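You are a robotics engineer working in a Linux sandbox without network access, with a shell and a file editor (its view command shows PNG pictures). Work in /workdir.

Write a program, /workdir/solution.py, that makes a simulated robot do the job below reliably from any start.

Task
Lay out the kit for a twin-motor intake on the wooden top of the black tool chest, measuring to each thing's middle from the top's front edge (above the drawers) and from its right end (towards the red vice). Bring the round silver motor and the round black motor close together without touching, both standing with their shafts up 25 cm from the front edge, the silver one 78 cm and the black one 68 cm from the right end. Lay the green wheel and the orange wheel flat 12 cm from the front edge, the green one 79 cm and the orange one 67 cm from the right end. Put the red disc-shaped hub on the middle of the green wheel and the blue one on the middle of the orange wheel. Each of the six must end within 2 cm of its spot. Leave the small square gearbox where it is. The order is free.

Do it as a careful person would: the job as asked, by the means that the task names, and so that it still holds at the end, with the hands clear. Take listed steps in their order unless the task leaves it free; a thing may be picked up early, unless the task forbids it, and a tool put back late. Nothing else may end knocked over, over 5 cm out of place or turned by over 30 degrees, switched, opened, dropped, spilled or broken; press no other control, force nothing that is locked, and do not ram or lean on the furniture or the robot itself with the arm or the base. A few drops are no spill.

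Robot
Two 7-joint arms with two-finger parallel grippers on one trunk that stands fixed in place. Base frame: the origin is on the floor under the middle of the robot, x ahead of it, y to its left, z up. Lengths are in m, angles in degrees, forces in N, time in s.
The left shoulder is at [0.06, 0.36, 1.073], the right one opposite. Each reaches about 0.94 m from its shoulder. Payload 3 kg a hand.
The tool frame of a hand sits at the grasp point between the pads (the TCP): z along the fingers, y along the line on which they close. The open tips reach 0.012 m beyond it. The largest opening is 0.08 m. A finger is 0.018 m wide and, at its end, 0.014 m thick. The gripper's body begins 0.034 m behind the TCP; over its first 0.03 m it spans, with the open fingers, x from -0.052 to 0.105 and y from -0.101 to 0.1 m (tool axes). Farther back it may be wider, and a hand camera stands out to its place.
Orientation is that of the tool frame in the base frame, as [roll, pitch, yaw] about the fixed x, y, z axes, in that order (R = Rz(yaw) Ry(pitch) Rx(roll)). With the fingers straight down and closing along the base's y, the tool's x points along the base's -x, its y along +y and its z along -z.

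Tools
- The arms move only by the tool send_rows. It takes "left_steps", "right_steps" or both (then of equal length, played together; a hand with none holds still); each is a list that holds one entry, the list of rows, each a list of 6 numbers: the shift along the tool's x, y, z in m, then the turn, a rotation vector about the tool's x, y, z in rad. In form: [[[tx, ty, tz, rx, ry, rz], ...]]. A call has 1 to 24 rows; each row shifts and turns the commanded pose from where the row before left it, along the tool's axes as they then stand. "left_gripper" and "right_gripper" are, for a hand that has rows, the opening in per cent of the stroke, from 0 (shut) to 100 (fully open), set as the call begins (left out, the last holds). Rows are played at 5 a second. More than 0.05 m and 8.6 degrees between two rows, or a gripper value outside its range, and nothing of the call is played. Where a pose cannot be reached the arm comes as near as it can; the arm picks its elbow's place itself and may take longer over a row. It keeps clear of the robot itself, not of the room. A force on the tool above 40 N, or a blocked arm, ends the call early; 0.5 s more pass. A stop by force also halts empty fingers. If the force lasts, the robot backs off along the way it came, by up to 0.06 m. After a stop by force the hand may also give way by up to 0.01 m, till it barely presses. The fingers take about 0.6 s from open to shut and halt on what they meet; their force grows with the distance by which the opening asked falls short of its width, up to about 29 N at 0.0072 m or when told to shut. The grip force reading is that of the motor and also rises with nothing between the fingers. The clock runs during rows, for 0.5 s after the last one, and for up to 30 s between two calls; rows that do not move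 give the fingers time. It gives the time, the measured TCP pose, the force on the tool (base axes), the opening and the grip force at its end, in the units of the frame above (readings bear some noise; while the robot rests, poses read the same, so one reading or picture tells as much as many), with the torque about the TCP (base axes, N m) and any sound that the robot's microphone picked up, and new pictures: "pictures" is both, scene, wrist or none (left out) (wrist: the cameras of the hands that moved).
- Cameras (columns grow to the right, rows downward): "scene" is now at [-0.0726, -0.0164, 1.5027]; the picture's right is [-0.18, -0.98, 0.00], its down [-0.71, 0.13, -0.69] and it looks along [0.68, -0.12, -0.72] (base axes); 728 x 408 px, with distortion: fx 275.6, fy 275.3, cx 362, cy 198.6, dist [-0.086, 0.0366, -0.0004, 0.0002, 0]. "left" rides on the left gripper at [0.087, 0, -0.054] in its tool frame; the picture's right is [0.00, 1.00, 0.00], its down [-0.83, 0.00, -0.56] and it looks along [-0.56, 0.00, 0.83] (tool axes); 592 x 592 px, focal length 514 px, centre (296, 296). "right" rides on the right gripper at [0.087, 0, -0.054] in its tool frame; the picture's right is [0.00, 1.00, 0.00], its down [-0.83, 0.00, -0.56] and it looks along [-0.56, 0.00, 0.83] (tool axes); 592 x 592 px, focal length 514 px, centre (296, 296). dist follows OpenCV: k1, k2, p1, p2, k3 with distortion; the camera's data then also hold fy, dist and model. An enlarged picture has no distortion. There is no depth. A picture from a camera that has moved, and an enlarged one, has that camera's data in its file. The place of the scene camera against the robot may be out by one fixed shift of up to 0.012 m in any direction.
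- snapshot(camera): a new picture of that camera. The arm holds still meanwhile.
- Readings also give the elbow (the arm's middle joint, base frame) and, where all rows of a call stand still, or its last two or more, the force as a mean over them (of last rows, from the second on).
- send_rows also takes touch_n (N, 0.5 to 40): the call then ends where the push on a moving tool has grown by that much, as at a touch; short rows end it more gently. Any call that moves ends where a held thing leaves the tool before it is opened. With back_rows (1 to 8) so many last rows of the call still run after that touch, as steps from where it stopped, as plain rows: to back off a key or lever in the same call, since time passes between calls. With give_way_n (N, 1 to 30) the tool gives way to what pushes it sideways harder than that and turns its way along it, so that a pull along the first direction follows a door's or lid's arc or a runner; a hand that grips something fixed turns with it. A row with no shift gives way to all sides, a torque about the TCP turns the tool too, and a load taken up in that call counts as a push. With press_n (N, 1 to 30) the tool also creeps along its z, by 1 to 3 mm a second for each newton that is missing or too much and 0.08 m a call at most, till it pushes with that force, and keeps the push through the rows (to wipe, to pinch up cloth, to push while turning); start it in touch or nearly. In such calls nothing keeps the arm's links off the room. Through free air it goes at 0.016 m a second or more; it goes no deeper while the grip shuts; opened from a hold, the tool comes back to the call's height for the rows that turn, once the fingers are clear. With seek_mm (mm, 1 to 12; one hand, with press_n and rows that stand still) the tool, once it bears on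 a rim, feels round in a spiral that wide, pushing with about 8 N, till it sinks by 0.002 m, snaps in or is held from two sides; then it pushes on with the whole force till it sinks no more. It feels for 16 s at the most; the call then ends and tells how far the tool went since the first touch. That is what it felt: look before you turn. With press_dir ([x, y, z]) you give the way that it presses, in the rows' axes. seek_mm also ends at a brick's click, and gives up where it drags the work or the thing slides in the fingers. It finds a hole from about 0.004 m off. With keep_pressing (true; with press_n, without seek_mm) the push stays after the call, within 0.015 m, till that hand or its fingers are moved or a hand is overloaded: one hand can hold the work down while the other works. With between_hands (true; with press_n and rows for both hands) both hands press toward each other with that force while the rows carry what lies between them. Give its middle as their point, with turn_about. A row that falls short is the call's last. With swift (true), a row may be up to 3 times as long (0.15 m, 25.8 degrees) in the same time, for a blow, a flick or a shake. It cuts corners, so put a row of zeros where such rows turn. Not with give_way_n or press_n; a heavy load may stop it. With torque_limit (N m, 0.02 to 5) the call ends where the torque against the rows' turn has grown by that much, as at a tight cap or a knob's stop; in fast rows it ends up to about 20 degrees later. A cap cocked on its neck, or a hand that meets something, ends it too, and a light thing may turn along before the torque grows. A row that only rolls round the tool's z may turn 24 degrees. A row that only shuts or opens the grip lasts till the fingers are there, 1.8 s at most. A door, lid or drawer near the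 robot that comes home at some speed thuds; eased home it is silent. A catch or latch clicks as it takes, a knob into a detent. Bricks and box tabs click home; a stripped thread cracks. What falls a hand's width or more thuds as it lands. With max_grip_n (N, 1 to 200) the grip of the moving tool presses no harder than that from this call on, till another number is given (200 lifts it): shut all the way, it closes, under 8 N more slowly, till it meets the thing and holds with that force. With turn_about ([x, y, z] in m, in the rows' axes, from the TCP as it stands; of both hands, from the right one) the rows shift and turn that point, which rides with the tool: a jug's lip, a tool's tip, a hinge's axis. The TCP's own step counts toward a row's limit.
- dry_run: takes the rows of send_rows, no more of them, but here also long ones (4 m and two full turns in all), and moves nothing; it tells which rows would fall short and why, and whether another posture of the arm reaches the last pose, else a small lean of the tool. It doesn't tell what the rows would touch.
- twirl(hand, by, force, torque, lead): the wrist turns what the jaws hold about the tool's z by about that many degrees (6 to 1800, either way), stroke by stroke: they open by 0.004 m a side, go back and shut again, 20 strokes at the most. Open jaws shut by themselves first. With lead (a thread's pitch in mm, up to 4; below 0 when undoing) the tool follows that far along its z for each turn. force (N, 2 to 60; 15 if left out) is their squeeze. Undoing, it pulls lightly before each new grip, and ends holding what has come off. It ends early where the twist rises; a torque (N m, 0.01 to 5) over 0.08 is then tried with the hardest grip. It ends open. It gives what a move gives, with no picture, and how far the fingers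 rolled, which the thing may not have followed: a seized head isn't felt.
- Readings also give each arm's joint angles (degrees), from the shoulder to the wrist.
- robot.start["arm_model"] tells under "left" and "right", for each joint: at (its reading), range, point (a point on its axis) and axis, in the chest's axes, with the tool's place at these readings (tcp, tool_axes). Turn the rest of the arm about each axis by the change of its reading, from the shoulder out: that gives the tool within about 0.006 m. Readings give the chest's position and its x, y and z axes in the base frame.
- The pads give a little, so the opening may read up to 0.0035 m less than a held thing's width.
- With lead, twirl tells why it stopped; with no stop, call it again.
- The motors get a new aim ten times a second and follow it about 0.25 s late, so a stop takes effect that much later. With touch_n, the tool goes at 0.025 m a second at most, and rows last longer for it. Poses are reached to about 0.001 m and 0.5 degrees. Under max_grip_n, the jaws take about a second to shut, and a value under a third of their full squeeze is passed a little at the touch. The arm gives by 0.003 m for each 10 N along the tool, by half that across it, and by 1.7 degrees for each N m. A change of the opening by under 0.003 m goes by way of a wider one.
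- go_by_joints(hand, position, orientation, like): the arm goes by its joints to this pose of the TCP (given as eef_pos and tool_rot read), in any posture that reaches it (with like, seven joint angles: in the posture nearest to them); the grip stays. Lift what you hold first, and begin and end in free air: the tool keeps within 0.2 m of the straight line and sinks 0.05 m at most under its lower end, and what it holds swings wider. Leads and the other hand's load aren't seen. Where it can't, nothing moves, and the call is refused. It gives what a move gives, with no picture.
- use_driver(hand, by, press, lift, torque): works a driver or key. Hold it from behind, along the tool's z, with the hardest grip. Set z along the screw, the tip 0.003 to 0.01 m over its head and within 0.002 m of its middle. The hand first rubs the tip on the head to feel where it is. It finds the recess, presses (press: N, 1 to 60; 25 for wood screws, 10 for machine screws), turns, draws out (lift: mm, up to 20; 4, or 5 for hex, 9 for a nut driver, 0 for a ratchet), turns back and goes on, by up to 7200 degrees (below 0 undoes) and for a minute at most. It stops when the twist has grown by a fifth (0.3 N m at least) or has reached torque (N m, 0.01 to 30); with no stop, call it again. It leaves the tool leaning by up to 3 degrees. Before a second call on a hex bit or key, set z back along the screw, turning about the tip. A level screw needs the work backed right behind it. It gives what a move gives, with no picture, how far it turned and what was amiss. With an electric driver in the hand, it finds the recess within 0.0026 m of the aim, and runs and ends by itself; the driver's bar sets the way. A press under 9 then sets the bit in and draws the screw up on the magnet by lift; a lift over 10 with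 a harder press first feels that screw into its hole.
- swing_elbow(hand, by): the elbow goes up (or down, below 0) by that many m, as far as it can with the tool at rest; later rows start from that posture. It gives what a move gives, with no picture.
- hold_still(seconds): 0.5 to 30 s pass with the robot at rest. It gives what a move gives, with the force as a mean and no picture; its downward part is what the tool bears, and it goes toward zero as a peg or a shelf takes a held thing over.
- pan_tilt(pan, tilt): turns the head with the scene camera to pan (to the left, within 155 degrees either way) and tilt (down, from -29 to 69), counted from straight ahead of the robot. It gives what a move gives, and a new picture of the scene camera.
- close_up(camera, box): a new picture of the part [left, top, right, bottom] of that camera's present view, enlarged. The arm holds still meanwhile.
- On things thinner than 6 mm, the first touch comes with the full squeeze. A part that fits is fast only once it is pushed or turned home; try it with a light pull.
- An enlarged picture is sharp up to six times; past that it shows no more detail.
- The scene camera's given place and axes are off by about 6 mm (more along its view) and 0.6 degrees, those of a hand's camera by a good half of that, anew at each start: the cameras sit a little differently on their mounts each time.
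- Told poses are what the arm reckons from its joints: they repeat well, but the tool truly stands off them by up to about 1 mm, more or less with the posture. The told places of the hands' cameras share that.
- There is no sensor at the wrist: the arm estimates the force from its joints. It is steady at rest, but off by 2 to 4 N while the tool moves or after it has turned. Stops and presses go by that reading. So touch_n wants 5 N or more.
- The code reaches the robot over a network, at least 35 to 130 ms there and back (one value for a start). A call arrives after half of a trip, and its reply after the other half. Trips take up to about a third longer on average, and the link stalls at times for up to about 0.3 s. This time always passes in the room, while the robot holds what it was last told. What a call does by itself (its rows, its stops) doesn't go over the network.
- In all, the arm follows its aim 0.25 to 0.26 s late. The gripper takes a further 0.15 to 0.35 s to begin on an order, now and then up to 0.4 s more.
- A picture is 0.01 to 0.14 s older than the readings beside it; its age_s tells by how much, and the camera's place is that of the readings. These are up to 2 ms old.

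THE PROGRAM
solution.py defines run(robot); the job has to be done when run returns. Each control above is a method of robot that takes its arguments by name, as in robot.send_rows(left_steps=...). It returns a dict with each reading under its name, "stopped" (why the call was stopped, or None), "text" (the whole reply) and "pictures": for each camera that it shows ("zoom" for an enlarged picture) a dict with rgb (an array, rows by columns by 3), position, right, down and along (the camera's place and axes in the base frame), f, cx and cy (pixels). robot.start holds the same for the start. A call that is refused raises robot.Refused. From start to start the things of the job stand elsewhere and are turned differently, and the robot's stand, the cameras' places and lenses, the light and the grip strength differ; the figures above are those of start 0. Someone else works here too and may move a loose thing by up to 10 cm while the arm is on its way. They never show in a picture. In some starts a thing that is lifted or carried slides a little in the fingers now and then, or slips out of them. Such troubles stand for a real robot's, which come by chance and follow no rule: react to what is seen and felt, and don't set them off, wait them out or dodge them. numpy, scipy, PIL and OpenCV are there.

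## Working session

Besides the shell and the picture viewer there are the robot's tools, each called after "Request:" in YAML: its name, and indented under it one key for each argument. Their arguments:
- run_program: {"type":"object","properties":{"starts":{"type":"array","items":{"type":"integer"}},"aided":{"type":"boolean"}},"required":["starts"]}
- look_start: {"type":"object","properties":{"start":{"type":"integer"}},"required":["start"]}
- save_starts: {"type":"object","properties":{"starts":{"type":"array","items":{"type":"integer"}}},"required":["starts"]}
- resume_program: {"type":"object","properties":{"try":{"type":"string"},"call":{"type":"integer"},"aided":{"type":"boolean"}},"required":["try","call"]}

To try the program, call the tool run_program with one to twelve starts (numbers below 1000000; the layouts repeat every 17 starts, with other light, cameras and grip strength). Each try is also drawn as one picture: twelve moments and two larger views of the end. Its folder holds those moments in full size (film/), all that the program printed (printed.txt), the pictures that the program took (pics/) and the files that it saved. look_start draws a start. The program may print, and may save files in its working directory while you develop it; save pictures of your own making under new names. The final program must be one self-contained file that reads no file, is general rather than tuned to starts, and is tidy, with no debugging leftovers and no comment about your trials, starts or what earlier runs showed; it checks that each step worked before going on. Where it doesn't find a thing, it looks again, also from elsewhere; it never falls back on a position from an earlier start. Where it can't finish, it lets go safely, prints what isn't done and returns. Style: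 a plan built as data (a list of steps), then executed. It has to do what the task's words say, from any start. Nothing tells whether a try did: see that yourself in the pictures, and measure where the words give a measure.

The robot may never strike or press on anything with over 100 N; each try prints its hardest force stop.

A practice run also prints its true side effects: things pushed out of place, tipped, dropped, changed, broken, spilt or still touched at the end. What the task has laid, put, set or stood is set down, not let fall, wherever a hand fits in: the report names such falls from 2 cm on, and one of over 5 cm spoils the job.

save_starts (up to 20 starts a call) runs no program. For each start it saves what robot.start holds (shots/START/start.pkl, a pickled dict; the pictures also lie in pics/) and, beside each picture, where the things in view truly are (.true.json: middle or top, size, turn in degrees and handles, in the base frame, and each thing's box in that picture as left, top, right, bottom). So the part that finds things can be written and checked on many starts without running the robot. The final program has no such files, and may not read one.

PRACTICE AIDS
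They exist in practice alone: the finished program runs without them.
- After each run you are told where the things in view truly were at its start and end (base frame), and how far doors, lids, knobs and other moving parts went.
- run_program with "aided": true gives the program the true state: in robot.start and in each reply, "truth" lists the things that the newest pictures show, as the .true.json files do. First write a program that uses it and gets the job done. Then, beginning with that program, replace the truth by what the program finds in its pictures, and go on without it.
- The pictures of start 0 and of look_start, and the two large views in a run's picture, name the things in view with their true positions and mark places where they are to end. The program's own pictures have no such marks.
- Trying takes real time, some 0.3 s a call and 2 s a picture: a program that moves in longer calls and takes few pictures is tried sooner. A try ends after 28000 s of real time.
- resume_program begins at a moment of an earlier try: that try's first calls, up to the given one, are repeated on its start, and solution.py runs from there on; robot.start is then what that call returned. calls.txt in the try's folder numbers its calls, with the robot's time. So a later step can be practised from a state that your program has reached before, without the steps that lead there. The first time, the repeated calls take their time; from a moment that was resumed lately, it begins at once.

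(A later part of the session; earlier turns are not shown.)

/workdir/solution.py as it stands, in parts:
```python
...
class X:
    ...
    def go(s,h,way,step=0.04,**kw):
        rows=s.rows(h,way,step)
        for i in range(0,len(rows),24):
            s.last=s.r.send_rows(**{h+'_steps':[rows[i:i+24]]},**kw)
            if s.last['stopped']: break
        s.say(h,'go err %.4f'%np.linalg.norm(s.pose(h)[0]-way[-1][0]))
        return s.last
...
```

```bash
cd /workdir; mkdir -p src; cat > src/10_head.py <<'E'
"""Lays out the kit for a twin-motor intake on the wooden top of the tool chest.

The head camera finds the top roughly. The hand cameras, calibrated on a part of the kit,
measure its front edge, its right end and the things on it. Each part is then looked at,
gripped, carried round the others, set down by touch and looked at again.

The hands work with the camera on the far side and the fingers tilted away from the robot:
that gives a longer reach and a view from straight above. Lengths are in m, angles in degrees.
"""
from collections import deque, namedtuple
from dataclasses import dataclass

import cv2
import numpy as np
from scipy.optimize import least_squares
from scipy.spatial.transform import Rotation


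# ---------------------------------------------------------------- the job, as data

@dataclass(frozen=True)
class Shape:
    """A kind of thing, and how it is held."""
    tiers: tuple             # upright cylinders, as (radius, foot, head)
    width: float = 0.0       # where the fingers close on it
    opening: float = 0.08    # of the fingers as they come and go
    tip_height: float = 0.0  # of the fingers' lowest corner above its foot
    tilts: tuple = ()        # of the hand, the best first

    @property
    def radius(self):
        return self.tiers[0][0]

    @property
    def height(self):
        return self.tiers[-1][2]


MOTOR = Shape(((0.030, 0.0, 0.070), (0.004, 0.070, 0.095)), 0.060, 0.08, 0.038,
              (36, 42, 28, 48, 20, 54, 60))
WHEEL = Shape(((0.038, 0.0, 0.025),), 0.076, 0.08, 0.002, (22, 30, 12, 38, 0))
HUB = Shape(((0.029, 0.0, 0.004), (0.0135, 0.004, 0.018)), 0.027, 0.05, 0.0055,
            (14, 22, 6, 30, 38, 0))
GEARBOX = Shape(((0.035, 0.0, 0.046), (0.006, 0.046, 0.070)))

# A spot is (from the right end, from the front edge), or the name of the part to lie on.
Kind = namedtuple("Kind", "shape colour spot")
THINGS = {
    "silver motor": Kind(MOTOR, "silver", (0.78, 0.25)),
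    "black motor": Kind(MOTOR, "black", (0.68, 0.25)),
    "green wheel": Kind(WHEEL, "green", (0.79, 0.12)),
    "orange wheel": Kind(WHEEL, "orange", (0.67, 0.12)),
    "red hub": Kind(HUB, "red", "green wheel"),
    "blue hub": Kind(HUB, "blue", "orange wheel"),
    "gearbox": Kind(GEARBOX, "black", None),
}
KIT = [name for name, kind in THINGS.items() if kind.spot]
COLOURED = [name for name in KIT if THINGS[name].shape is not MOTOR]

Step = namedtuple("Step", "action subject", defaults=[None])


def build_plan():
    """The steps of the job; each action is a method of Job."""
    plan = [Step("find_top")]
    plan += [Step("park", side) for side in ("right", "left")]
    plan += [Step("calibrate", side) for side in ("left", "right")]
    plan += [Step("measure_edges"), Step("survey")]
    plan += [Step("lay", name) for name in KIT]
    return plan + [Step("inspect")]


ALLOWED = 0.02         # how far from its spot a part may end
CLOSE_ENOUGH = 0.009   # a part seen farther off than this is laid again
CLEAR_HEIGHT = 0.14    # of the TCP over the top, where an empty hand passes over everything
CARRY_HEIGHT = 0.018   # of a carried part over what lies under it
TOUCH_N = 7
TOP_SIZE = (1.48, 0.62)
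TOP_THICKNESS = 0.03


class Trouble(Exception):
    """A step didn't work out."""


E
cat > src/20_geometry.py <<'E'
# ---------------------------------------------------------------- geometry

UP = np.array([0.0, 0.0, 1.0])
Pose = namedtuple("Pose", "point axes")


def unit(vector):
    return vector / np.linalg.norm(vector, axis=-1, keepdims=True)


def apart(a, b):
    """Distance as seen from above."""
    return np.linalg.norm(np.asarray(a)[..., :2] - np.asarray(b)[..., :2], axis=-1)


def level(heading):
    """The level unit vector with that heading."""
    return np.array([np.cos(np.radians(heading)), np.sin(np.radians(heading)), 0.0])


def heading_of(vector):
    return float(np.degrees(np.arctan2(vector[1], vector[0])))


def turned(rotation_vector):
    return Rotation.from_rotvec(rotation_vector).as_matrix()


def raised(pose, by):
    return Pose(pose.point + by * UP, pose.axes)


def blend(a, b, share):
    """The pose that lies that share of the way from a to b."""
    turn = Rotation.from_matrix(a.axes.T @ b.axes).as_rotvec()
    return Pose(a.point + share * (b.point - a.point), a.axes @ turned(share * turn))


def tool_axes(heading, tilt):
    """Fingers tilted from straight down towards the heading, the camera on that side."""
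    sin, cos = np.sin(np.radians(tilt)), np.cos(np.radians(tilt))
    x, z = cos * level(heading) + sin * UP, sin * level(heading) - cos * UP
    return np.column_stack([x, np.cross(z, x), z])


def tip_drop(axes):
    """How far the fingers' lowest corner lies under the TCP."""
    return 0.012 * abs(axes[2, 2]) + 0.009 * abs(axes[2, 0])


@dataclass
class Top:
    """The wooden top: its front right corner and the heading from its front to its back."""
    corner: np.ndarray
    facing: float

    @property
    def z(self):
        return self.corner[2]

    def point(self, from_right, from_front):
        return self.corner + from_right * level(self.facing + 90) + from_front * level(self.facing)

    def measure(self, points):
        offset = points - self.corner
        return offset @ level(self.facing + 90), offset @ level(self.facing)

    def holds(self, points, margin):
        along, depth = self.measure(points)
        return ((margin < along) & (along < TOP_SIZE[0] - margin)
                & (margin < depth) & (depth < TOP_SIZE[1] - margin))


E
cat > src/30_arm.py <<'E'
# ---------------------------------------------------------------- the arms

CAMERA_POINT = np.array([0.087, 0.0, -0.054])
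CAMERA_AXES = np.column_stack([[0, 1, 0], unit(np.array([-0.827, 0, -0.562])),
                               unit(np.array([-0.562, 0, 0.827]))])
WRIST_BEHIND, WRIST_ASIDE = 0.207, 0.088   # the wrist's place from the TCP
WRIST_SPAN = (0.26, 0.705)                 # its usable distance from the shoulder
STILL = [0.0] * 6


def box_points(low, high, spacing=0.011):
    """Points on the faces of a box."""
    ticks = [np.linspace(a, b, int(np.ceil((b - a) / spacing)) + 1) for a, b in zip(low, high)]
    points = np.stack(np.meshgrid(*ticks), -1).reshape(-1, 3)
    return points[(np.isclose(points, low) | np.isclose(points, high)).any(axis=1)]


HAND_BODY = np.vstack([box_points((-0.052, -0.101, -0.11), (0.04, 0.101, -0.034)),
                       box_points((0.04, -0.03, -0.09), (0.11, 0.03, -0.034)),
                       box_points((-0.05, -0.05, -0.24), (0.05, 0.05, -0.11), 0.02)])
FINGER = np.vstack([box_points((-0.009, 0.0, -0.01), (0.009, 0.015, 0.012), 0.008),
                    box_points((-0.011, 0.0, -0.034), (0.011, 0.026, -0.012), 0.008)])
WRIST_UNDERSIDE = np.array([radius * level(heading) - 0.062 * UP
                            for radius in (0.025, 0.05, 0.075, 0.1)
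                            for heading in range(0, 360, 15)])


def rows_along(start, poses, pace):
    """The rows that lead from the start through the poses, at most pace long each."""
    rows = []
    for goal in poses:
        shift = goal.point - start.point
        turn = Rotation.from_matrix(start.axes.T @ goal.axes).as_rotvec()
        count = int(np.ceil(max(np.linalg.norm(shift) / pace,
                                np.linalg.norm(turn) / min(0.13, 4 * pace), 1)))
        for row in range(count):
            axes = start.axes @ turned(turn * row / count)
            rows.append((np.concatenate([axes.T @ shift, turn]) / count).tolist())
        start = goal
    return rows


class Arm:
    """One arm with its gripper and its camera."""

    def __init__(self, robot, side, readings):
        self.robot, self.side, self.readings = robot, side, readings
        self.outward = 1 if side == "left" else -1
        self.shoulder = (np.array(robot.start["chest position"])
                         + robot.start["arm_model"][side]["point"][0])
        self.camera_error = np.zeros(6)
        self.parked = False

    @property
    def pose(self):
        angles = self.readings[f"{self.side}_tool_rot"]
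        return Pose(np.array(self.readings[f"{self.side}_eef_pos"]),
                    Rotation.from_euler("xyz", angles, degrees=True).as_matrix())

    @property
    def gap(self):
        return self.readings[f"{self.side}_finger_gap"]

    def bearing(self, point):
        return heading_of(point - self.shoulder)

    def wrist(self, pose):
        along = pose.axes[:, 2]
        out = pose.point - WRIST_BEHIND * along - self.shoulder
        return self.shoulder + out - WRIST_ASIDE * unit(out - (out @ along) * along)

    def reaches(self, pose):
        return WRIST_SPAN[0] < np.linalg.norm(self.wrist(pose) - self.shoulder) < WRIST_SPAN[1]

    def bulk(self, pose, opening):
        """Points all over the hand and under the wrist."""
        finger = FINGER + [0, opening / 2, 0]
        hand = np.vstack([HAND_BODY, finger, finger * [1, -1, 1]])
        return np.vstack([pose.point + hand @ pose.axes.T, self.wrist(pose) + WRIST_UNDERSIDE])

    def viewpoint(self, target, height, lean=0, turn=0):
        """The pose in reach that best aims the camera at the target, from that height over it.

        The view leans away from the shoulder by lean and is turned outward by turn.
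        """
        bearing = self.bearing(target)
        for more in (0, 5, -5, 10, -10, 15, -15, 20, -20, 25, -25, 30, -30, 35, 40, 45, 50):
            for share in (1, 0.7, 0.4):
                back = height * np.tan(np.radians(np.clip(lean + more, -35, 55)))
                eye = target + height * UP - back * level(bearing)
                along = unit(target - eye)
                right = unit(np.cross(along, level(bearing + self.outward * turn * share)))
                axes = np.column_stack([right, np.cross(along, right), along]) @ CAMERA_AXES.T
                pose = Pose(eye - axes @ CAMERA_POINT, axes)
                if self.reaches(pose):
                    return pose
        raise Trouble(f"the {self.side} camera can't be brought to look there")

    def play(self, rows, **options):
        """Plays the rows. Gives why they were stopped, or None."""
        self.parked = False
        for first in range(0, len(rows), 24):
            steps = {f"{self.side}_steps": [rows[first:first + 24]]}
            reply = self.robot.send_rows(**steps, **options)
            self.readings.update(reply)
            if reply["stopped"]:
                return reply["stopped"]
        return None

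    def move(self, poses, pace=0.035, **options):
        """Goes through the poses along straight lines, and has to get there."""
        stopped = self.play(rows_along(self.pose, poses, pace) + [STILL] * 2, **options)
        if stopped or np.linalg.norm(self.pose.point - poses[-1].point) > 0.015:
            raise Trouble(f"the {self.side} hand didn't get there ({stopped or 'out of reach'})")

    def feel_towards(self, pose):
        """Goes slowly towards the pose till the hand meets something. Gives the way left."""
        for _ in range(4):
            before = self.pose.point
            stopped = self.play(rows_along(self.pose, [pose], 0.004), touch_n=TOUCH_N)
            if not stopped or np.linalg.norm(self.pose.point - before) < 0.0015:
                break
        return self.pose.point[2] - pose.point[2]

    def swing(self, goal):
        """Goes to the goal on an arc round the shoulder."""
        def rotated(pose, by):
            spin = turned(np.radians(by) * UP)
            return Pose(self.shoulder + spin @ (pose.point - self.shoulder), spin @ pose.axes)

        start = self.pose
        arc = self.bearing(goal.point) - self.bearing(start.point)
        shares = np.linspace(0, 1, 2 + int(abs(arc) / 15))[1:]
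        self.move([rotated(blend(start, rotated(goal, -arc), s), s * arc) for s in shares])

    def rise(self, z):
        """Goes up to that height, drawing in as far as the reach asks for."""
        start = self.pose
        if start.point[2] > z - 0.005:
            return
        goal = raised(start, z - start.point[2])
        while np.linalg.norm(self.wrist(goal) - self.shoulder) > WRIST_SPAN[1] + 0.005:
            goal = Pose(goal.point - 0.003 * level(self.bearing(goal.point)), goal.axes)
        self.move([goal], 0.02)

    def fold_to(self, pose):
        """Goes to the pose by its joints, elbow up and wrist flipped."""
        angles = Rotation.from_matrix(pose.axes).as_euler("xyz", degrees=True)
        like = [-self.outward * self.bearing(pose.point), -40, 0, 135, 0, 50, -180]
        reply = self.robot.go_by_joints(hand=self.side, position=pose.point.tolist(),
                                        orientation=angles.tolist(), like=like)
        self.readings.update(reply)
        if reply["stopped"]:
            raise Trouble(f"the {self.side} arm was stopped: {reply['stopped']}")

    def set_fingers(self, opening):
        self.play([STILL], **{f"{self.side}_gripper": min(100.0, opening / 0.08 * 100)})

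    def view(self):
        picture = self.robot.snapshot(camera=self.side)["pictures"][self.side]
        return View(picture, self.camera_error, self.gap)


E
cat > src/40_sight.py <<'E'
# ---------------------------------------------------------------- pictures

Sighting = namedtuple("Sighting", "foot share outline")   # share: of its outline that was seen


class View:
    """A picture with its camera. Colours are log ratios, taken against those of the wood."""

    def __init__(self, picture, error=np.zeros(6), finger_gap=None):
        self.picture = picture
        self.eye, self.axes = self.placed(error)
        self.f = picture["f"]
        self.lens = np.array([[self.f, 0, picture["cx"]],
                              [0, picture.get("fy", self.f), picture["cy"]], [0, 0, 1]], float)
        self.distortion = np.array(picture.get("dist", np.zeros(5)), float)
        logs = np.log(cv2.GaussianBlur(picture["rgb"].astype(np.float32), (0, 0), 0.9) + 6)
        tone = np.dstack([logs[..., 0] - logs[..., 1], logs[..., 2] - logs[..., 1], logs[..., 1]])
        wood = np.array([0.27, -0.46, 4.8], np.float32)
        wooden = (np.abs(tone - wood) < [0.2, 0.22, 0.9]).all(axis=2)
        if wooden.mean() > 0.02:
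            wood = np.median(tone[wooden], axis=0)
        self.red, self.blue, self.light = cv2.split(tone - wood)
        self.free = self.unhidden(finger_gap)

    def placed(self, error):
        """The camera's place and axes, put right by its error (a shift and a turn)."""
        axes = np.column_stack([self.picture[key] for key in ("right", "down", "along")])
        return self.picture["position"] + axes @ error[:3], axes @ turned(error[3:])

    def unhidden(self, finger_gap):
        """The pixels that lie clear of the picture's border and of the hand's own fingers."""
        free = np.zeros(self.light.shape, np.uint8)
        free[3:-3, 3:-3] = 1
        for side in (1, -1) if finger_gap is not None else ():
            finger = box_points((-0.014, finger_gap / 2 - 0.007, -0.034),
                                (0.015, finger_gap / 2 + 0.03, 0.017), 1) * [1, side, 1]
            seen = (finger - CAMERA_POINT) @ CAMERA_AXES @ self.lens.T
            cv2.fillConvexPoly(free, cv2.convexHull((seen[:, :2] / seen[:, 2:]).astype(np.int32)), 0)
        return free.astype(bool)

    def mask(self, colour):
        red, blue, light = self.red, self.blue, self.light
        return {
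            "wood": lambda: (np.abs(red) < 0.14) & (np.abs(blue + 0.03) < 0.18) & (light > -1.1),
            "green": lambda: (red < -0.55) & (blue < 0.3),
            "orange": lambda: (red > 0.18) & (blue < -0.1) & (red - blue > 0.5),
            "red": lambda: (red > 0.7) & (blue > 0.02),
            "blue": lambda: (red < -0.55) & (blue > 0.8),
        }[colour]().astype(np.uint8)

    def rays(self, pixels):
        """Directions through the pixels, in the camera's axes."""
        pixels = np.asarray(pixels, float).reshape(-1, 1, 2) + 0.5
        flat = cv2.undistortPoints(pixels, self.lens, self.distortion)[:, 0]
        return np.column_stack([flat, np.ones(len(flat))])

    def onto(self, pixels, z):
        """Where the pixels lie on the level plane at that height."""
        rays = self.rays(pixels) @ self.axes.T
        return self.eye + rays * (z - self.eye[2]) / np.minimum(rays[:, 2:], -1e-3)

    def sample(self, image, points):
        """What an image of this view holds at these points of the room; NaN where hidden."""
        seen = (points - self.eye) @ self.axes @ self.lens.T
        pixels = np.floor(seen[..., :2] / np.maximum(seen[..., 2:], 1e-3)).astype(int)
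        column = np.clip(pixels[..., 0], 0, image.shape[1] - 1)
        row = np.clip(pixels[..., 1], 0, image.shape[0] - 1)
        return np.where(self.free[row, column], image[row, column], np.nan)

    def outlines(self, mask, most):
        """The unhidden outline pixels of the largest patches of a mask."""
        contours = cv2.findContours(mask, cv2.RETR_EXTERNAL, cv2.CHAIN_APPROX_NONE)[0]
        largest = [c[:, 0] for c in sorted(contours, key=cv2.contourArea, reverse=True)[:most]]
        unhidden = [c[self.free[c[:, 1], c[:, 0]]] for c in largest]
        return [c for c in unhidden if len(c) >= 20]


def thinned(points, most):
    return points[::int(np.ceil(len(points) / most))]


def misses(eye, rays, shape, foot):
    """By how much each ray passes outside a shape standing at foot (one place, or many)."""
    slope = rays[:, :2] / rays[:, 2:]
    foot = np.asarray(foot)[..., None, :]
    at_foot = eye[:2] + slope * (foot[..., 2:] - eye[2]) - foot[..., :2]
    nearest = -(at_foot * slope).sum(-1) / ((slope ** 2).sum(-1) + 1e-12)
    return np.min([np.linalg.norm(at_foot + slope * np.clip(nearest, low, high)[..., None], axis=-1)
                   - radius for radius, low, high in shape.tiers], axis=0)


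def fit_outline(view, outline, shape, z=None):
    """Fits a shape standing at height z to an outline; without z its size tells how far it is."""
    outline = thinned(outline, 160)
    rays = view.rays(outline) @ view.axes.T
    middle = unit(unit(rays).mean(axis=0))
    if rays[:, 2].max() > -0.1:
        return Sighting(view.eye, 0.0, outline)
    half_height = shape.tiers[0][2] / 2
    if z is None:
        across = unit(rays) @ unit(np.cross(middle, UP + [1e-6, 0, 0]))
        distance = 2 * shape.radius / np.ptp(across)
        free_axes = np.eye(3)
    else:
        distance = (z + half_height - view.eye[2]) / middle[2]
        free_axes = np.eye(3)[:2]
    slack = max(0.0018, 1.5 * distance / view.f)
    ticks = np.linspace(-shape.radius, shape.radius, 25)
    trials = (view.eye + distance * middle - half_height * UP
              + np.stack(np.meshgrid(ticks, ticks, [0.0]), -1).reshape(-1, 3))
    guess = trials[np.minimum(np.abs(misses(view.eye, rays, shape, trials)), 3 * slack)
                   .sum(axis=1).argmin()]
    fit = least_squares(lambda shift: misses(view.eye, rays, shape, guess + shift @ free_axes),
                        np.zeros(len(free_axes)), loss="cauchy", f_scale=slack / 2, x_scale=0.01)
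    foot = guess + fit.x @ free_axes
    fits = np.abs(fit.fun) < slack
    spokes = view.onto(outline, foot[2] + half_height)[fits] - foot
    sectors = np.floor(np.arctan2(spokes[:, 1], spokes[:, 0]) / np.pi * 10)
    sticking_out = (fit.fun > 3 * slack).mean()
    return Sighting(foot, len(set(sectors)) / 20 - sticking_out, outline[fits])


def find_coloured(view, name, z=None):
    """The best sighting of a wheel or hub standing at height z, or None."""
    shape, colour, _ = THINGS[name]
    fits = [fit_outline(view, outline, shape, z) for outline in view.outlines(view.mask(colour), 3)]
    return max((fit for fit in fits if fit.share >= 0.5), key=lambda fit: fit.share, default=None)


def fit_camera(sightings, shape):
    """From (view, sighting) pairs of one thing: the camera's error, the thing's foot, the misfit."""
    rays = [view.rays(sighting.outline) for view, sighting in sightings]
    usual = np.array([0.004] * 3 + [0.007] * 3 + [0.0004])

    def residuals(unknowns):
        error, swell, foot = unknowns[:6], unknowns[6], unknowns[7:]
        parts = []
        for (view, _), own in zip(sightings, rays):
            eye, axes = view.placed(error)
            parts.append((misses(eye, own @ axes.T, shape, foot) - swell) / np.sqrt(len(own)))
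        return np.concatenate(parts + [0.0001 * unknowns[:7] / usual])

    fit = least_squares(residuals, np.concatenate([np.zeros(7), sightings[0][1].foot]),
                        x_scale=0.001, gtol=1e-14)
    return fit.x[:6], fit.x[7:], np.linalg.norm(fit.fun) / np.sqrt(len(sightings))


def wood_outline(view):
    """The outline pixels of the largest stretch of wood in the view."""
    size = 3 if view.f < 400 else 5
    wood = cv2.morphologyEx(cv2.medianBlur(view.mask("wood"), size), cv2.MORPH_OPEN,
                            np.ones((size, size), np.uint8))
    outlines = view.outlines(wood, 1)
    if not outlines:
        raise Trouble("no wooden top in view")
    return outlines[0]


def find_edge(view, z, outward, spread, slack=0.0015):
    """The straight edge of the wood that faces within spread of the heading outward.

    Gives the points on it and the heading that it faces, or None.
    """
    outline = wood_outline(view)
    upper, lower = view.onto(outline, z), view.onto(outline, z - TOP_THICKNESS)
    best = None
    for heading in np.arange(outward - spread, outward + spread, 0.25):
        normal = level(heading)
        face_shows = (upper - view.eye) @ normal < 0
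        points = np.where(face_shows[:, None], lower + TOP_THICKNESS * UP, upper)
        out = points @ normal
        on_edge = np.abs(out - np.sort(out)[-min(len(out), 25)]) < slack
        if best is None or on_edge.sum() > len(best[0]):
            best = points[on_edge], heading
    return best if len(best[0]) >= 100 else None


E
cat > src/45_motors.py <<'E'
def find_motors(view, top):
    return []


def find_gearbox(view, top, others):
    return None


E
cat > src/50_job.py <<'E'
# ---------------------------------------------------------------- doing the job

Transfer = namedtuple("Transfer", "arm pick place")
TURNS = (0, -12, 15, -24, 30, 45, 60, 75, 90, 105)   # of a gripping hand, outward from its arm
CALIBRATION_VIEWS = ((0.36, 0, 0, 0.0), (0.24, 0, -25, 0.04), (0.24, -25, 0, 0.0),
                     (0.25, 20, 0, 0.0), (0.24, 0, 30, -0.04), (0.24, 0, 75, 0.0))


class Job:
    """What is known of the top and the things on it, and the actions of the plan."""

    def __init__(self, robot):
        self.robot = robot
        readings = dict(robot.start)
        self.arms = {side: Arm(robot, side, readings) for side in ("left", "right")}
        self.top = None
        self.where = {}       # the middle of each thing's foot, as last seen
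        self.heights = []     # of the top, as measured by each hand
        self.inspections = 0

    # ---- getting about

    def nearest_arm(self, point):
        return min(self.arms.values(), key=lambda arm: apart(arm.shoulder, point))

    def park(self, side):
        """Takes an arm up and aside, clear of the work and of the other arm."""
        arm = self.arms[side]
        if arm.parked:
            return
        arm.rise(self.top.z + CLEAR_HEIGHT)
        arm.rise(self.top.z + CLEAR_HEIGHT + 0.06)
        bearing = self.top.facing + 30 * arm.outward
        point = arm.shoulder + 0.44 * level(bearing)
        point[2] = self.top.z + 0.28
        arm.fold_to(Pose(point, tool_axes(bearing, 30)))
        arm.parked = True

    def travel(self, arm, pose):
        """Takes an empty hand to a pose over the top, with the other arm out of the way."""
        for side in self.arms:
            if side != arm.side:
                self.park(side)
        arm.rise(self.top.z + CLEAR_HEIGHT)
        arm.swing(pose)

    def look_at(self, target, height, lean=0, turn=0, arm=None):
        arm = arm or self.nearest_arm(target)
        self.travel(arm, arm.viewpoint(np.append(target[:2], self.top.z), height, lean, turn))
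        if arm.gap < 0.07:
            arm.set_fingers(0.08)
        return arm.view()

    # ---- measuring the top

    def find_top(self):
        """Finds the coloured parts with the head camera, and by them the top's height and front."""
        ahead = self.robot.start["head pan, tilt"][0]
        for pan, tilt in ((0, 35), (25, 30), (-25, 30), (0, 50), (55, 35), (-55, 35)):
            view = View(self.robot.pan_tilt(pan=ahead + pan, tilt=tilt)["pictures"]["scene"])
            feet = {}
            for name in COLOURED:
                if len(feet) < 2 and (foot := self.find_from_head(view, name)) is not None:
                    feet[name] = foot
            if not feet:
                continue
            middle = np.mean(list(feet.values()), axis=0)
            edge = find_edge(view, middle[2], heading_of(view.eye - middle), 60, 0.008)
            if edge:
                self.where = feet
                self.top = Top(edge[0].mean(axis=0), edge[1] % 360 - 180)
                return
        raise Trouble("the head camera doesn't show the top with the kit on it")

    def find_from_head(self, view, name):
        """The foot of a coloured part, from an enlarged picture of each patch of its colour."""
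        for outline in view.outlines(view.mask(THINGS[name].colour), 4):
            if not 0.03 < np.ptp(outline[:, 0]) / view.f < 0.2:
                continue
            corner = np.clip(outline.mean(axis=0) - [64, 36], 0,
                             np.array(view.light.shape[::-1]) - [128, 72]).astype(int)
            box = corner.tolist() + (corner + [128, 72]).tolist()
            zoom = View(self.robot.close_up(camera="scene", box=box)["pictures"]["zoom"])
            seen = find_coloured(zoom, name)
            if seen and seen.share >= 0.85 and apart(seen.foot, view.eye) < 1.2:
                return seen.foot
        return None

    def calibrate(self, side):
        """Finds how a hand's camera sits, and the top's height, from several views of one part."""
        arm = self.arms[side]
        nearest_first = sorted((name for name in COLOURED if name in self.where),
                               key=lambda name: apart(self.where[name], arm.shoulder))
        for name in nearest_first[:1] * 2 + nearest_first:
            sightings = []
            for height, lean, turn, aside in CALIBRATION_VIEWS:
                target = self.where[name] + aside * level(arm.bearing(self.where[name]) + 90)
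                view = self.look_at(target, height, lean, turn, arm)
                seen = find_coloured(view, name)
                if seen:
                    self.where[name] = seen.foot
                    sightings.append((view, seen))
                    if not self.heights and seen.share >= 0.9:
                        self.top.corner[2] = seen.foot[2]
            if len(sightings) >= len(CALIBRATION_VIEWS) - 1:
                error, foot, misfit = fit_camera(sightings, THINGS[name].shape)
                if misfit < 0.0008:
                    arm.camera_error = error
                    self.heights.append(foot[2])
                    self.top.corner[2] = np.mean(self.heights)
                    return
        raise Trouble(f"the views of the {side} camera don't agree")

    def measure_edges(self):
        """Follows the front edge to the right, looking from above, till the right end shows."""
        along = np.mean([self.top.measure(foot)[0] for foot in self.where.values()])
        front = []
        for _ in range(9):
            view = self.look_at(self.top.point(along, 0.08), 0.38, arm=self.arms["right"])
            along -= 0.17
            edge = find_edge(view, self.top.z, self.top.facing + 180, 8)
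            if edge:
                front.append(edge[0])
            end = find_edge(view, self.top.z, self.top.facing - 90, 8)
            if edge and end:
                break
        else:
            raise Trouble("the top's right end wasn't found")
        points = np.vstack(front)
        middle = points.mean(axis=0)
        inward = np.append(np.linalg.eigh(np.cov(points[:, :2].T))[1][:, 0], 0.0)
        if np.std(points @ inward) > 0.003:
            raise Trouble("the views of the front edge don't agree")
        line = Top(middle, heading_of(inward * np.sign(inward @ level(self.top.facing))))
        self.top = Top(line.point(np.median(line.measure(end[0])[0]), 0), line.facing)

    # ---- finding the things

    def note(self, view):
        """Takes down where the things in a hand's view are. Gives the sightings by name."""
        seen = {}
        for name in COLOURED:
            sighting = find_coloured(view, name, self.top.z)
            if THINGS[name].shape is HUB:
                higher = find_coloured(view, name, self.top.z + WHEEL.height)
                if higher and self.wheel_under(higher.foot):
                    sighting = higher
            if sighting and self.top.holds(sighting.foot, 0):
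                seen[name] = sighting
                self.where[name] = sighting.foot
        return seen

    def wheel_under(self, point):
        return next((name for name, foot in self.where.items()
                     if THINGS[name].shape is WHEEL and apart(foot, point) < WHEEL.radius), None)

    def sweep(self, wanted):
        """Looks over the top, from its middle outwards, till the wanted things have been seen."""
        missing = set(wanted)
        for height, lean, depth in ((0.42, 22, 0.23), (0.36, 0, 0.14), (0.36, 25, 0.42)):
            for along in (0.38, 0.62, 0.84, 1.08, 1.3, 0.16):
                target = self.top.point(along, depth)
                if apart(target, self.nearest_arm(target).shoulder) < 1.15:
                    missing -= set(self.note(self.look_at(target, height, lean)))
                if not missing:
                    return
        for name in missing:
            self.where.pop(name, None)
        raise Trouble("not found: " + ", ".join(sorted(missing)))

    def survey(self):
        self.where.clear()
        self.sweep(THINGS)

    def locate(self, name):
        """Looks at a part from close by; if it is gone, from farther off and then everywhere."""
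        for _ in range(3):
            if name in self.where:
                aim = self.where[name]
                seen = self.note(self.look_at(aim, 0.3)).get(name)
                if seen and seen.share >= 0.75 and apart(seen.foot, aim) < 0.05:
                    return
                if seen or name in self.note(self.look_at(aim, 0.42, 22)):
                    continue
            self.sweep([name])
        raise Trouble(f"no clear view of the {name}")

    def spot(self, name):
        """Where the part's foot has to go."""
        spot = THINGS[name].spot
        if isinstance(spot, str):
            return self.where.get(spot, self.spot(spot)) + WHEEL.height * UP
        return self.top.point(*spot)

    def off_spot(self, name):
        if name not in self.where:
            return np.inf
        return np.linalg.norm(self.where[name] - self.spot(name))

    # ---- planning a transfer

    def room(self, points, ignored):
        """The least distance from the points to a thing on the top, and that thing's name."""
        gaps = [(0.1, None)]
        for name, foot in self.where.items():
            if name != ignored:
                aside, above = apart(points, foot), points[:, 2] - foot[2]
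                for radius, _, head in THINGS[name].shape.tiers:
                    gaps.append((np.maximum(aside - max(radius, 0.008), above - head).min(), name))
        return min(gaps, key=lambda gap: gap[0])

    def best_hold(self, arm, name, foot, tilt):
        """The best (cost, pose) of a hand that holds the part at foot with that tilt."""
        shape = THINGS[name].shape
        best = (np.inf, None)
        for turn in TURNS:
            axes = tool_axes(arm.bearing(foot) + arm.outward * turn, tilt)
            pose = Pose(foot + (shape.tip_height + tip_drop(axes)) * UP, axes)
            if abs(turn) / 30 < best[0] and arm.reaches(pose) and arm.reaches(self.over(pose)):
                room = self.room(arm.bulk(pose, shape.opening), name)[0]
                cost = abs(turn) / 30 + 400 * max(0.0, 0.016 - room)
                if room > 0.002 and cost < best[0]:
                    best = (cost, pose)
        return best

    def over(self, pose):
        return raised(pose, self.top.z + CLEAR_HEIGHT - pose.point[2])

    def plan_transfer(self, name, goal):
        """The best arm and poses for taking the part to the goal, or None."""
        best = (np.inf, None)
        for arm in self.arms.values():
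            far = 5 * (apart(arm.shoulder, self.where[name]) + apart(arm.shoulder, goal))
            for rank, tilt in enumerate(THINGS[name].shape.tilts):
                if far + rank / 2 < best[0]:
                    pick_cost, pick = self.best_hold(arm, name, self.where[name], tilt)
                    place_cost, place = self.best_hold(arm, name, goal, tilt)
                    cost = far + rank / 2 + pick_cost + place_cost
                    if cost < best[0]:
                        best = (cost, Transfer(arm, pick, place))
        return best[1]

    def plan_route(self, name, arm, pick, place):
        """Poses that lift the held part and take it over its goal: low and round other things
        if there is such a way, else over them."""
        shape = THINGS[name].shape
        hang = shape.tip_height + tip_drop(pick.axes)
        underside = np.array([share * shape.radius * level(heading) - hang * UP
                              for share in (0.5, 1) for heading in range(0, 360, 15)])

        def room_at(pose):
            if not (arm.reaches(pose) and self.top.holds(pose.point, margin)):
                return -1.0
            return self.room(np.vstack([arm.bulk(pose, shape.width), pose.point + underside]), name)[0]

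        def is_free(a, b, wanted):
            shares = np.linspace(0, 1, 2 + int(apart(a.point, b.point) / 0.012))
            return all(room_at(blend(a, b, share)) >= wanted for share in shares)

        margin = min(0.05, self.top.measure(pick.point)[1] - 0.002)
        ticks = np.arange(-0.18, 0.181, 0.03)
        shifts = [np.array([x, y, 0.0]) for x in ticks for y in ticks]
        half = (place.point - pick.point) / 2
        shifts.sort(key=lambda shift: apart(shift, half) + apart(shift, -half)
                    + 0.1 * np.linalg.norm(shift))
        for extra in (0.0, WHEEL.height, WHEEL.height + HUB.height, MOTOR.height):
            z = max(pick.point[2], place.point[2], self.top.z + hang + extra) + CARRY_HEIGHT
            start, end = (raised(pose, z - pose.point[2]) for pose in (pick, place))
            wanted = max(0.0, min(0.015, room_at(start) - 0.002, room_at(end) - 0.002))
            middle = blend(start, end, 0.5)
            for shift in shifts:
                via = Pose(middle.point + shift, middle.axes)
                if is_free(via, start, wanted) and is_free(via, end, wanted):
                    return [start, via, end]
        return [start, end]

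    # ---- moving a part

    def approach(self, name, goal):
        """Brings the open fingers just over the part, till a last look shows it under them."""
        shape = THINGS[name].shape
        for _ in range(4):
            transfer = self.plan_transfer(name, goal)
            if not transfer:
                raise Trouble(f"no hand can take the {name} there")
            arm, pick, place = transfer
            expected = self.where[name]
            self.travel(arm, self.over(pick))
            arm.move([raised(pick, shape.height - shape.tip_height + 0.018)], 0.012, touch_n=15)
            seen = self.note(arm.view()).get(name)
            if seen and apart(seen.foot, expected) < 0.006:
                pick = Pose(pick.point + seen.foot - expected, pick.axes)
                if self.room(arm.bulk(pick, shape.opening), name)[0] > 0:
                    return Transfer(arm, pick, place)
            self.locate(name)
        raise Trouble(f"the {name} isn't where it was seen")

    def grip(self, name, arm, pick):
        shape = THINGS[name].shape
        if shape.opening < 0.08:
            arm.set_fingers(shape.opening)
        if shape is WHEEL:
            arm.move([raised(pick, shape.height + 0.003)], 0.004)
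        short = arm.feel_towards(pick)
        if short > 0.005:
            raise Trouble(f"the fingers came down on something at the {name}")
        if arm.readings["stopped"]:
            arm.move([raised(arm.pose, 0.0012)], 0.004)
        arm.set_fingers(0)
        if abs(arm.gap - shape.width) > 0.005:
            raise Trouble(f"the fingers didn't close on the {name}")

    def let_go(self, arm, opening=0.08):
        """Sets down what the hand may hold, opens it and takes it straight up."""
        if 0.003 < arm.gap < 0.079 and arm.readings[f"{arm.side}_grasp_force"] > 3:
            pose = arm.pose
            arm.feel_towards(raised(pose, self.top.z + tip_drop(pose.axes) - 0.002 - pose.point[2]))
            arm.set_fingers(max(opening, arm.gap + 0.01))
        if arm.pose.point[2] < self.top.z + CLEAR_HEIGHT - 0.03:
            arm.move([raised(arm.pose, 0.03)], 0.006)
        arm.rise(self.top.z + CLEAR_HEIGHT)

    def carry(self, name, goal):
        """Takes a part to the goal and sets it down there. The hand ends empty, come what may."""
        shape = THINGS[name].shape
        arm, pick, place = self.approach(name, goal)
        route = self.plan_route(name, arm, pick, place)
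        try:
            self.grip(name, arm, pick)
            for poses, pace in ((route[:1], 0.008), (route[1:], 0.016)):
                arm.move(poses, pace)
                if abs(arm.gap - shape.width) > 0.008:
                    raise Trouble(f"the {name} slipped from the fingers")
        finally:
            self.where[name] = np.append(arm.pose.point[:2], self.top.z)
            self.let_go(arm, shape.opening)

    def in_the_way(self, name):
        """The part that has to go before this one can be laid, or None."""
        shape, foot, goal = THINGS[name].shape, self.where[name], self.spot(name)
        others = [other for other in KIT
                  if other in self.where and other not in (name, THINGS[name].spot)]
        for other in others:
            both = shape.radius + THINGS[other].shape.radius
            on_it = self.where[other][2] > foot[2] + 0.01 and apart(self.where[other], foot) < both
            if on_it or apart(self.where[other], goal) < both + 0.01:
                return other
        if others and not self.plan_transfer(name, goal):
            gap, other = min((min(apart(self.where[other], foot), apart(self.where[other], goal))
                              + 0.03 * (self.off_spot(other) < ALLOWED), other) for other in others)
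            if gap < 0.125:
                return other
        return None

    def set_aside(self, name):
        """Moves a part to the nearest place that is clear of all spots and other things."""
        self.locate(name)
        taken = [self.spot(other) for other in KIT if other != name]
        taken += [foot for other, foot in self.where.items() if other != name]
        places = [self.top.point(along, depth) for along in np.arange(0.2, 1.3, 0.03)
                  for depth in np.arange(0.08, 0.3, 0.03)]
        places = [place for place in places if apart(taken, place).min() > 0.13]
        for place in sorted(places, key=lambda place: apart(place, self.where[name]))[:25]:
            if self.plan_transfer(name, place):
                return self.carry(name, place)
        raise Trouble(f"the {name} can't be moved out of the way")

    def lay(self, name):
        """Puts a part on its spot, till a look at it shows it there."""
        base = THINGS[name].spot
        if isinstance(base, str):
            self.lay(base)
        for _ in range(7):
            self.locate(name)
            if self.off_spot(name) < CLOSE_ENOUGH:
                return
            try:
                if other := self.in_the_way(name):
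                    self.set_aside(other)
                    self.locate(other)
                else:
                    self.carry(name, self.spot(name))
            except Trouble as trouble:
                print(f"{name}: {trouble}; looking again")
        raise Trouble(f"the {name} didn't get to its spot")

    def inspect(self):
        """Looks over the whole kit. Gives the steps that put right what is off."""
        seen = {}
        for depth in (0.13, 0.23):
            seen.update(self.note(self.look_at(self.top.point(0.73, depth), 0.36)))
        wrong = [name for name in KIT if name not in seen or self.off_spot(name) > CLOSE_ENOUGH + 0.003]
        self.inspections += 1
        if wrong and self.inspections < 4:
            return [Step("lay", name) for name in wrong] + [Step("inspect")]
        return []

    def finish(self):
        """Gets the hands clear and tells how the job stands."""
        for side, arm in self.arms.items():
            try:
                if self.top:
                    self.let_go(arm)
                    self.park(side)
            except (Trouble, self.robot.Refused) as trouble:
                print(f"The {side} arm isn't parked: {trouble}")
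        for name in KIT:
            off = self.off_spot(name) if self.inspections else np.inf
            print(f"Done: the {name} lies {off * 1000:.0f} mm from its spot" if off < ALLOWED
                  else f"Not done: the {name} isn't on its spot")


ESSENTIAL = ("find_top", "park", "measure_edges")


def run(robot):
    job = Job(robot)
    plan = deque(build_plan())
    try:
        while plan:
            action, subject = plan.popleft()
            try:
                plan.extend(getattr(job, action)(*[subject] if subject else []) or [])
            except (Trouble, robot.Refused) as trouble:
                print(f"Step '{action}' failed: {trouble}")
                if action in ESSENTIAL:
                    break
    finally:
        job.finish()
E
cat > dev/wrap.py <<'E'


# ======== development wrapper
import pickle as _pk, time as _time, traceback as _tb, sys as _sys
_NAMES=["silver motor","black motor","green wheel","orange wheel","red hub","blue hub"]
class _Proxy:
    def __init__(s,r):
        s._r=r; s.start=r.start; s.Refused=r.Refused; s.log=[]; s.truth={}; s.n=0; s.job=None; s._t(r.start)
    def _t(s,rep):
        T=rep.get('truth')
        if not T: return
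        s.raw=T
        for kind,names in (('motor',_NAMES[:2]),('intake wheel',_NAMES[2:4]),('wheel hub',_NAMES[4:]),('gearbox',['gearbox'])):
            L=[t for t in T if t['name']==kind]
            if len(L)!=len(names):
                if not all(n in s.truth for n in names): continue
                names=[min(names,key=lambda n:apart(s.truth[n],t['centre'])) for t in L]
            for n,t in zip(names,L):
                s.truth[n]=np.array(t['centre'][:2]+[t['foot_top_z'][0],t['tilt']])
    def __getattr__(s,k):
        f=getattr(s._r,k)
        def call(**kw):
            rep=f(**kw); s.n+=1
            old=dict(s.truth); s._t(rep)
            chain=[]; fr=_sys._getframe(1)
            while fr and fr.f_code.co_name!='run': chain.append(fr.f_code.co_name); fr=fr.f_back
            chain='<'.join(c for c in chain if c not in('play',))
            h=kw.get('hand') or ('left' if 'left_steps' in kw else 'right' if 'right_steps' in kw else None)
            if h and 'time_s' in rep:
                s.f.write(f"{s.n} {chain} {h[0]} t{rep['time_s']} {rep[h+'_eef_pos']} {rep[h+'_tool_rot']} F{rep[h+'_force']} g{rep[h+'_finger_gap']} {rep[h+'_grasp_force']} q{[int(v) for v in rep[h+'_joint angles']]} {(rep['stopped'] or '')[:70]} {' '.join(l for l in rep['text'].splitlines() if 'out of reach' in l or 'sound' in l or 'heard' in l)}\n")
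            else: s.f.write(f"{s.n} {chain} {k}\n")
            for n in s.truth:
                if n in old and (np.abs(old[n]-s.truth[n])>[0.0015,0.0015,0.0015,1]).any(): s.f.write(f"      TRUE {n} {old[n].tolist()} -> {s.truth[n].tolist()}\n")
            for c,p in (rep.get('pictures') or {}).items():
                j=s.job; arm=j.arms.get(c)
                q=dict(p); q['rgb']=cv2.imencode('.png',p['rgb'],[cv2.IMWRITE_PNG_COMPRESSION,1])[1]
                s.log.append(dict(n=s.n,chain=chain,cam=c,pic=q,truth=dict(s.truth),raw=rep.get('truth'),err=arm.camera_error.copy() if arm else None,gap=arm.gap if arm else None,pose=tuple(arm.pose) if arm else None,
                                  top=(j.top.corner.copy(),j.top.facing) if j.top else None,where=dict(j.where)))
            return rep
        return call
_Job=Job; _run=run; _fit_camera=fit_camera
def fit_camera(*a,**k):
    r=_fit_camera(*a,**k); print('  cal',np.round(r[0][:3]*1000,1),np.round(np.degrees(r[0][3:]),2),np.round(r[1],4),'misfit %.2f'%(r[2]*1000)); return r
class Job(_Job):
    def __init__(s,robot):
        super().__init__(robot); robot.job=s
    def measure_edges(s):
        super().measure_edges(); print('  top',np.round(s.top.corner,4),round(s.top.facing,2))
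    def note(s,view,*a,**k):
        seen=super().note(view,*a,**k); T=s.robot.truth
        s.robot.f.write('      saw '+'; '.join(f"{n} {np.round(1000*(g.foot-T[n][:3]),1).tolist() if n in T else np.round(g.foot,4).tolist()} {g.share:.2f}" for n,g in seen.items())+'\n')
        if USE_TRUTH:
            for n in ("silver motor","black motor","gearbox"):
                if n in T and np.isfinite(view.sample(view.light,T[n][:3]+0.06*UP)):
                    seen[n]=Sighting(T[n][:3].copy(),1.0,None); s.where[n]=seen[n].foot
        return seen
def run(robot):
    p=_Proxy(robot); p.f=open('trace.txt','w'); t=_time.process_time()
    try: _run(p)
    finally:
        p.f.close(); _pk.dump(p.log,open('log.pkl','wb')); print('  cpu %.0f s, %d pictures'%(_time.process_time()-t,len(p.log)))
E
cat > build.sh <<'E'
#!/bin/bash
# ./build.sh final | dev | truth
cd /workdir; cat src/*.py > dev/sol.py; cp dev/sol.py solution.py
[ "$1" = dev ] && { cat dev/wrap.py; echo "USE_TRUTH=False"; } >> solution.py
[ "$1" = truth ] && { cat dev/wrap.py; echo "USE_TRUTH=True"; } >> solution.py
[ -n "$2" ] && cat $2 >> solution.py
python3 -c "import solution" 
E
chmod +x build.sh; ./build.sh truth
```

```text
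(no output)
```

Request:
run_program:
  starts: [0,10]
  aided: true

```text
start 0: the program ran to its end; ended at 308 s after 165 calls; force stops 0; side effects: none; picture: runs/008_start0/film.png
truly, at the start (base frame, m): motor middle [0.85, 0.169, 1.042], turned 0.0 degrees; tool chest top top [0.85, 0.02, 0.995], turned -90.0 degrees; motor middle [0.836, -0.199, 1.042], turned -79.0 degrees; intake wheel middle [0.749, 0.156, 1.007], turned 132.0 degrees; intake wheel middle [0.752, -0.388, 1.007], turned 49.0 degrees; wheel hub middle [0.632, 0.254, 1.004], turned -84.0 degrees; wheel hub middle [0.595, -0.394, 1.004], turned 46.0 degrees
truly, at the end (base frame, m): motor middle [0.79, 0.061, 1.042], turned -9.0 degrees; tool chest top top [0.85, 0.02, 0.995], turned -90.0 degrees; motor middle [0.791, -0.038, 1.042], turned -54.0 degrees; intake wheel middle [0.661, 0.072, 1.007], turned 123.0 degrees; intake wheel middle [0.659, -0.049, 1.007], turned 79.0 degrees; wheel hub middle [0.661, 0.072, 1.029], turned -100.0 degrees; wheel hub middle [0.66, -0.049, 1.029], turned 77.0 degrees
truly, parts that move: drill bits drawer slides from 0 (shut) to 408 (open) mm: 0 at the start, 0 to 0 on the way, 0 at the end; screwdrivers drawer slides from 0 (shut) to 408 (open) mm: 0 at the start, 0 to 0 on the way, 0 at the end; wrenches drawer slides from 0 (shut) to 408 (open) mm: 0 at the start, 0 to 0 on the way, 0 at the end
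  cal [ 2.4  0.7 -6.9] [ 0.06  0.19 -0.06] [0.7502 0.157  0.9963] misfit 0.32
  cal [ 0.2  0.6 -7.8] [-0.66  0.29  0.05] [ 0.7526 -0.3879  0.9958] misfit 0.33
  top [ 0.5412 -0.7185  0.996 ] 0.01
Done: the silver motor lies 2 mm from its spot
Done: the black motor lies 1 mm from its spot
Done: the green wheel lies 2 mm from its spot
Done: the orange wheel lies 1 mm from its spot
Done: the red hub lies 0 mm from its spot
Done: the blue hub lies 1 mm from its spot
  cpu 9 s, 45 pictures

start 10: the program ran to its end; ended at 255 s after 156 calls; force stops 0; side effects: none; picture: runs/008_start10/film.png
truly, at the start (base frame, m): motor middle [0.838, -0.316, 1.042], turned -56.0 degrees; tool chest top top [0.651, -0.551, 0.995], turned -135.0 degrees; motor middle [0.478, -0.684, 1.042], turned 87.0 degrees; intake wheel middle [0.683, -0.287, 1.007], turned -111.0 degrees; intake wheel middle [0.315, -0.633, 1.007], turned -32.0 degrees; wheel hub middle [0.651, -0.173, 1.004], turned 107.0 degrees; wheel hub middle [0.356, -0.521, 1.004], turned -130.0 degrees
truly, at the end (base frame, m): motor middle [0.638, -0.479, 1.042], turned -71.0 degrees; tool chest top top [0.651, -0.551, 0.995], turned -135.0 degrees; motor middle [0.566, -0.55, 1.042], turned 104.0 degrees; intake wheel middle [0.553, -0.381, 1.007], turned -120.0 degrees; intake wheel middle [0.467, -0.465, 1.007], turned 13.0 degrees; wheel hub middle [0.553, -0.381, 1.029], turned 87.0 degrees; wheel hub middle [0.469, -0.467, 1.029], turned -116.0 degrees
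truly, parts that move: drill bits drawer slides from 0 (shut) to 408 (open) mm: 0 at the start, 0 to 0 on the way, 0 at the end; wrenches drawer slides from 0 (shut) to 408 (open) mm: 0 at the start, 0 to 0 on the way, 0 at the end; screwdrivers drawer slides from 0 (shut) to 408 (open) mm: 0 at the start, 0 to 0 on the way, 0 at the end
  cal [2.7 0.  0.2] [-0.25 -0.04  0.07] [ 0.6829 -0.2878  0.9965] misfit 0.21
  cal [-1.4 -0.2 -1.4] [-0.38  0.01 -0.2 ] [ 0.3151 -0.633   0.9956] misfit 0.29
  top [-0.0904 -0.8548  0.996 ] -45.01
Done: the silver motor lies 2 mm from its spot
Done: the black motor lies 2 mm from its spot
Done: the green wheel lies 1 mm from its spot
Done: the orange wheel lies 2 mm from its spot
Done: the red hub lies 1 mm from its spot
Done: the blue hub lies 1 mm from its spot
  cpu 9 s, 44 pictures
```

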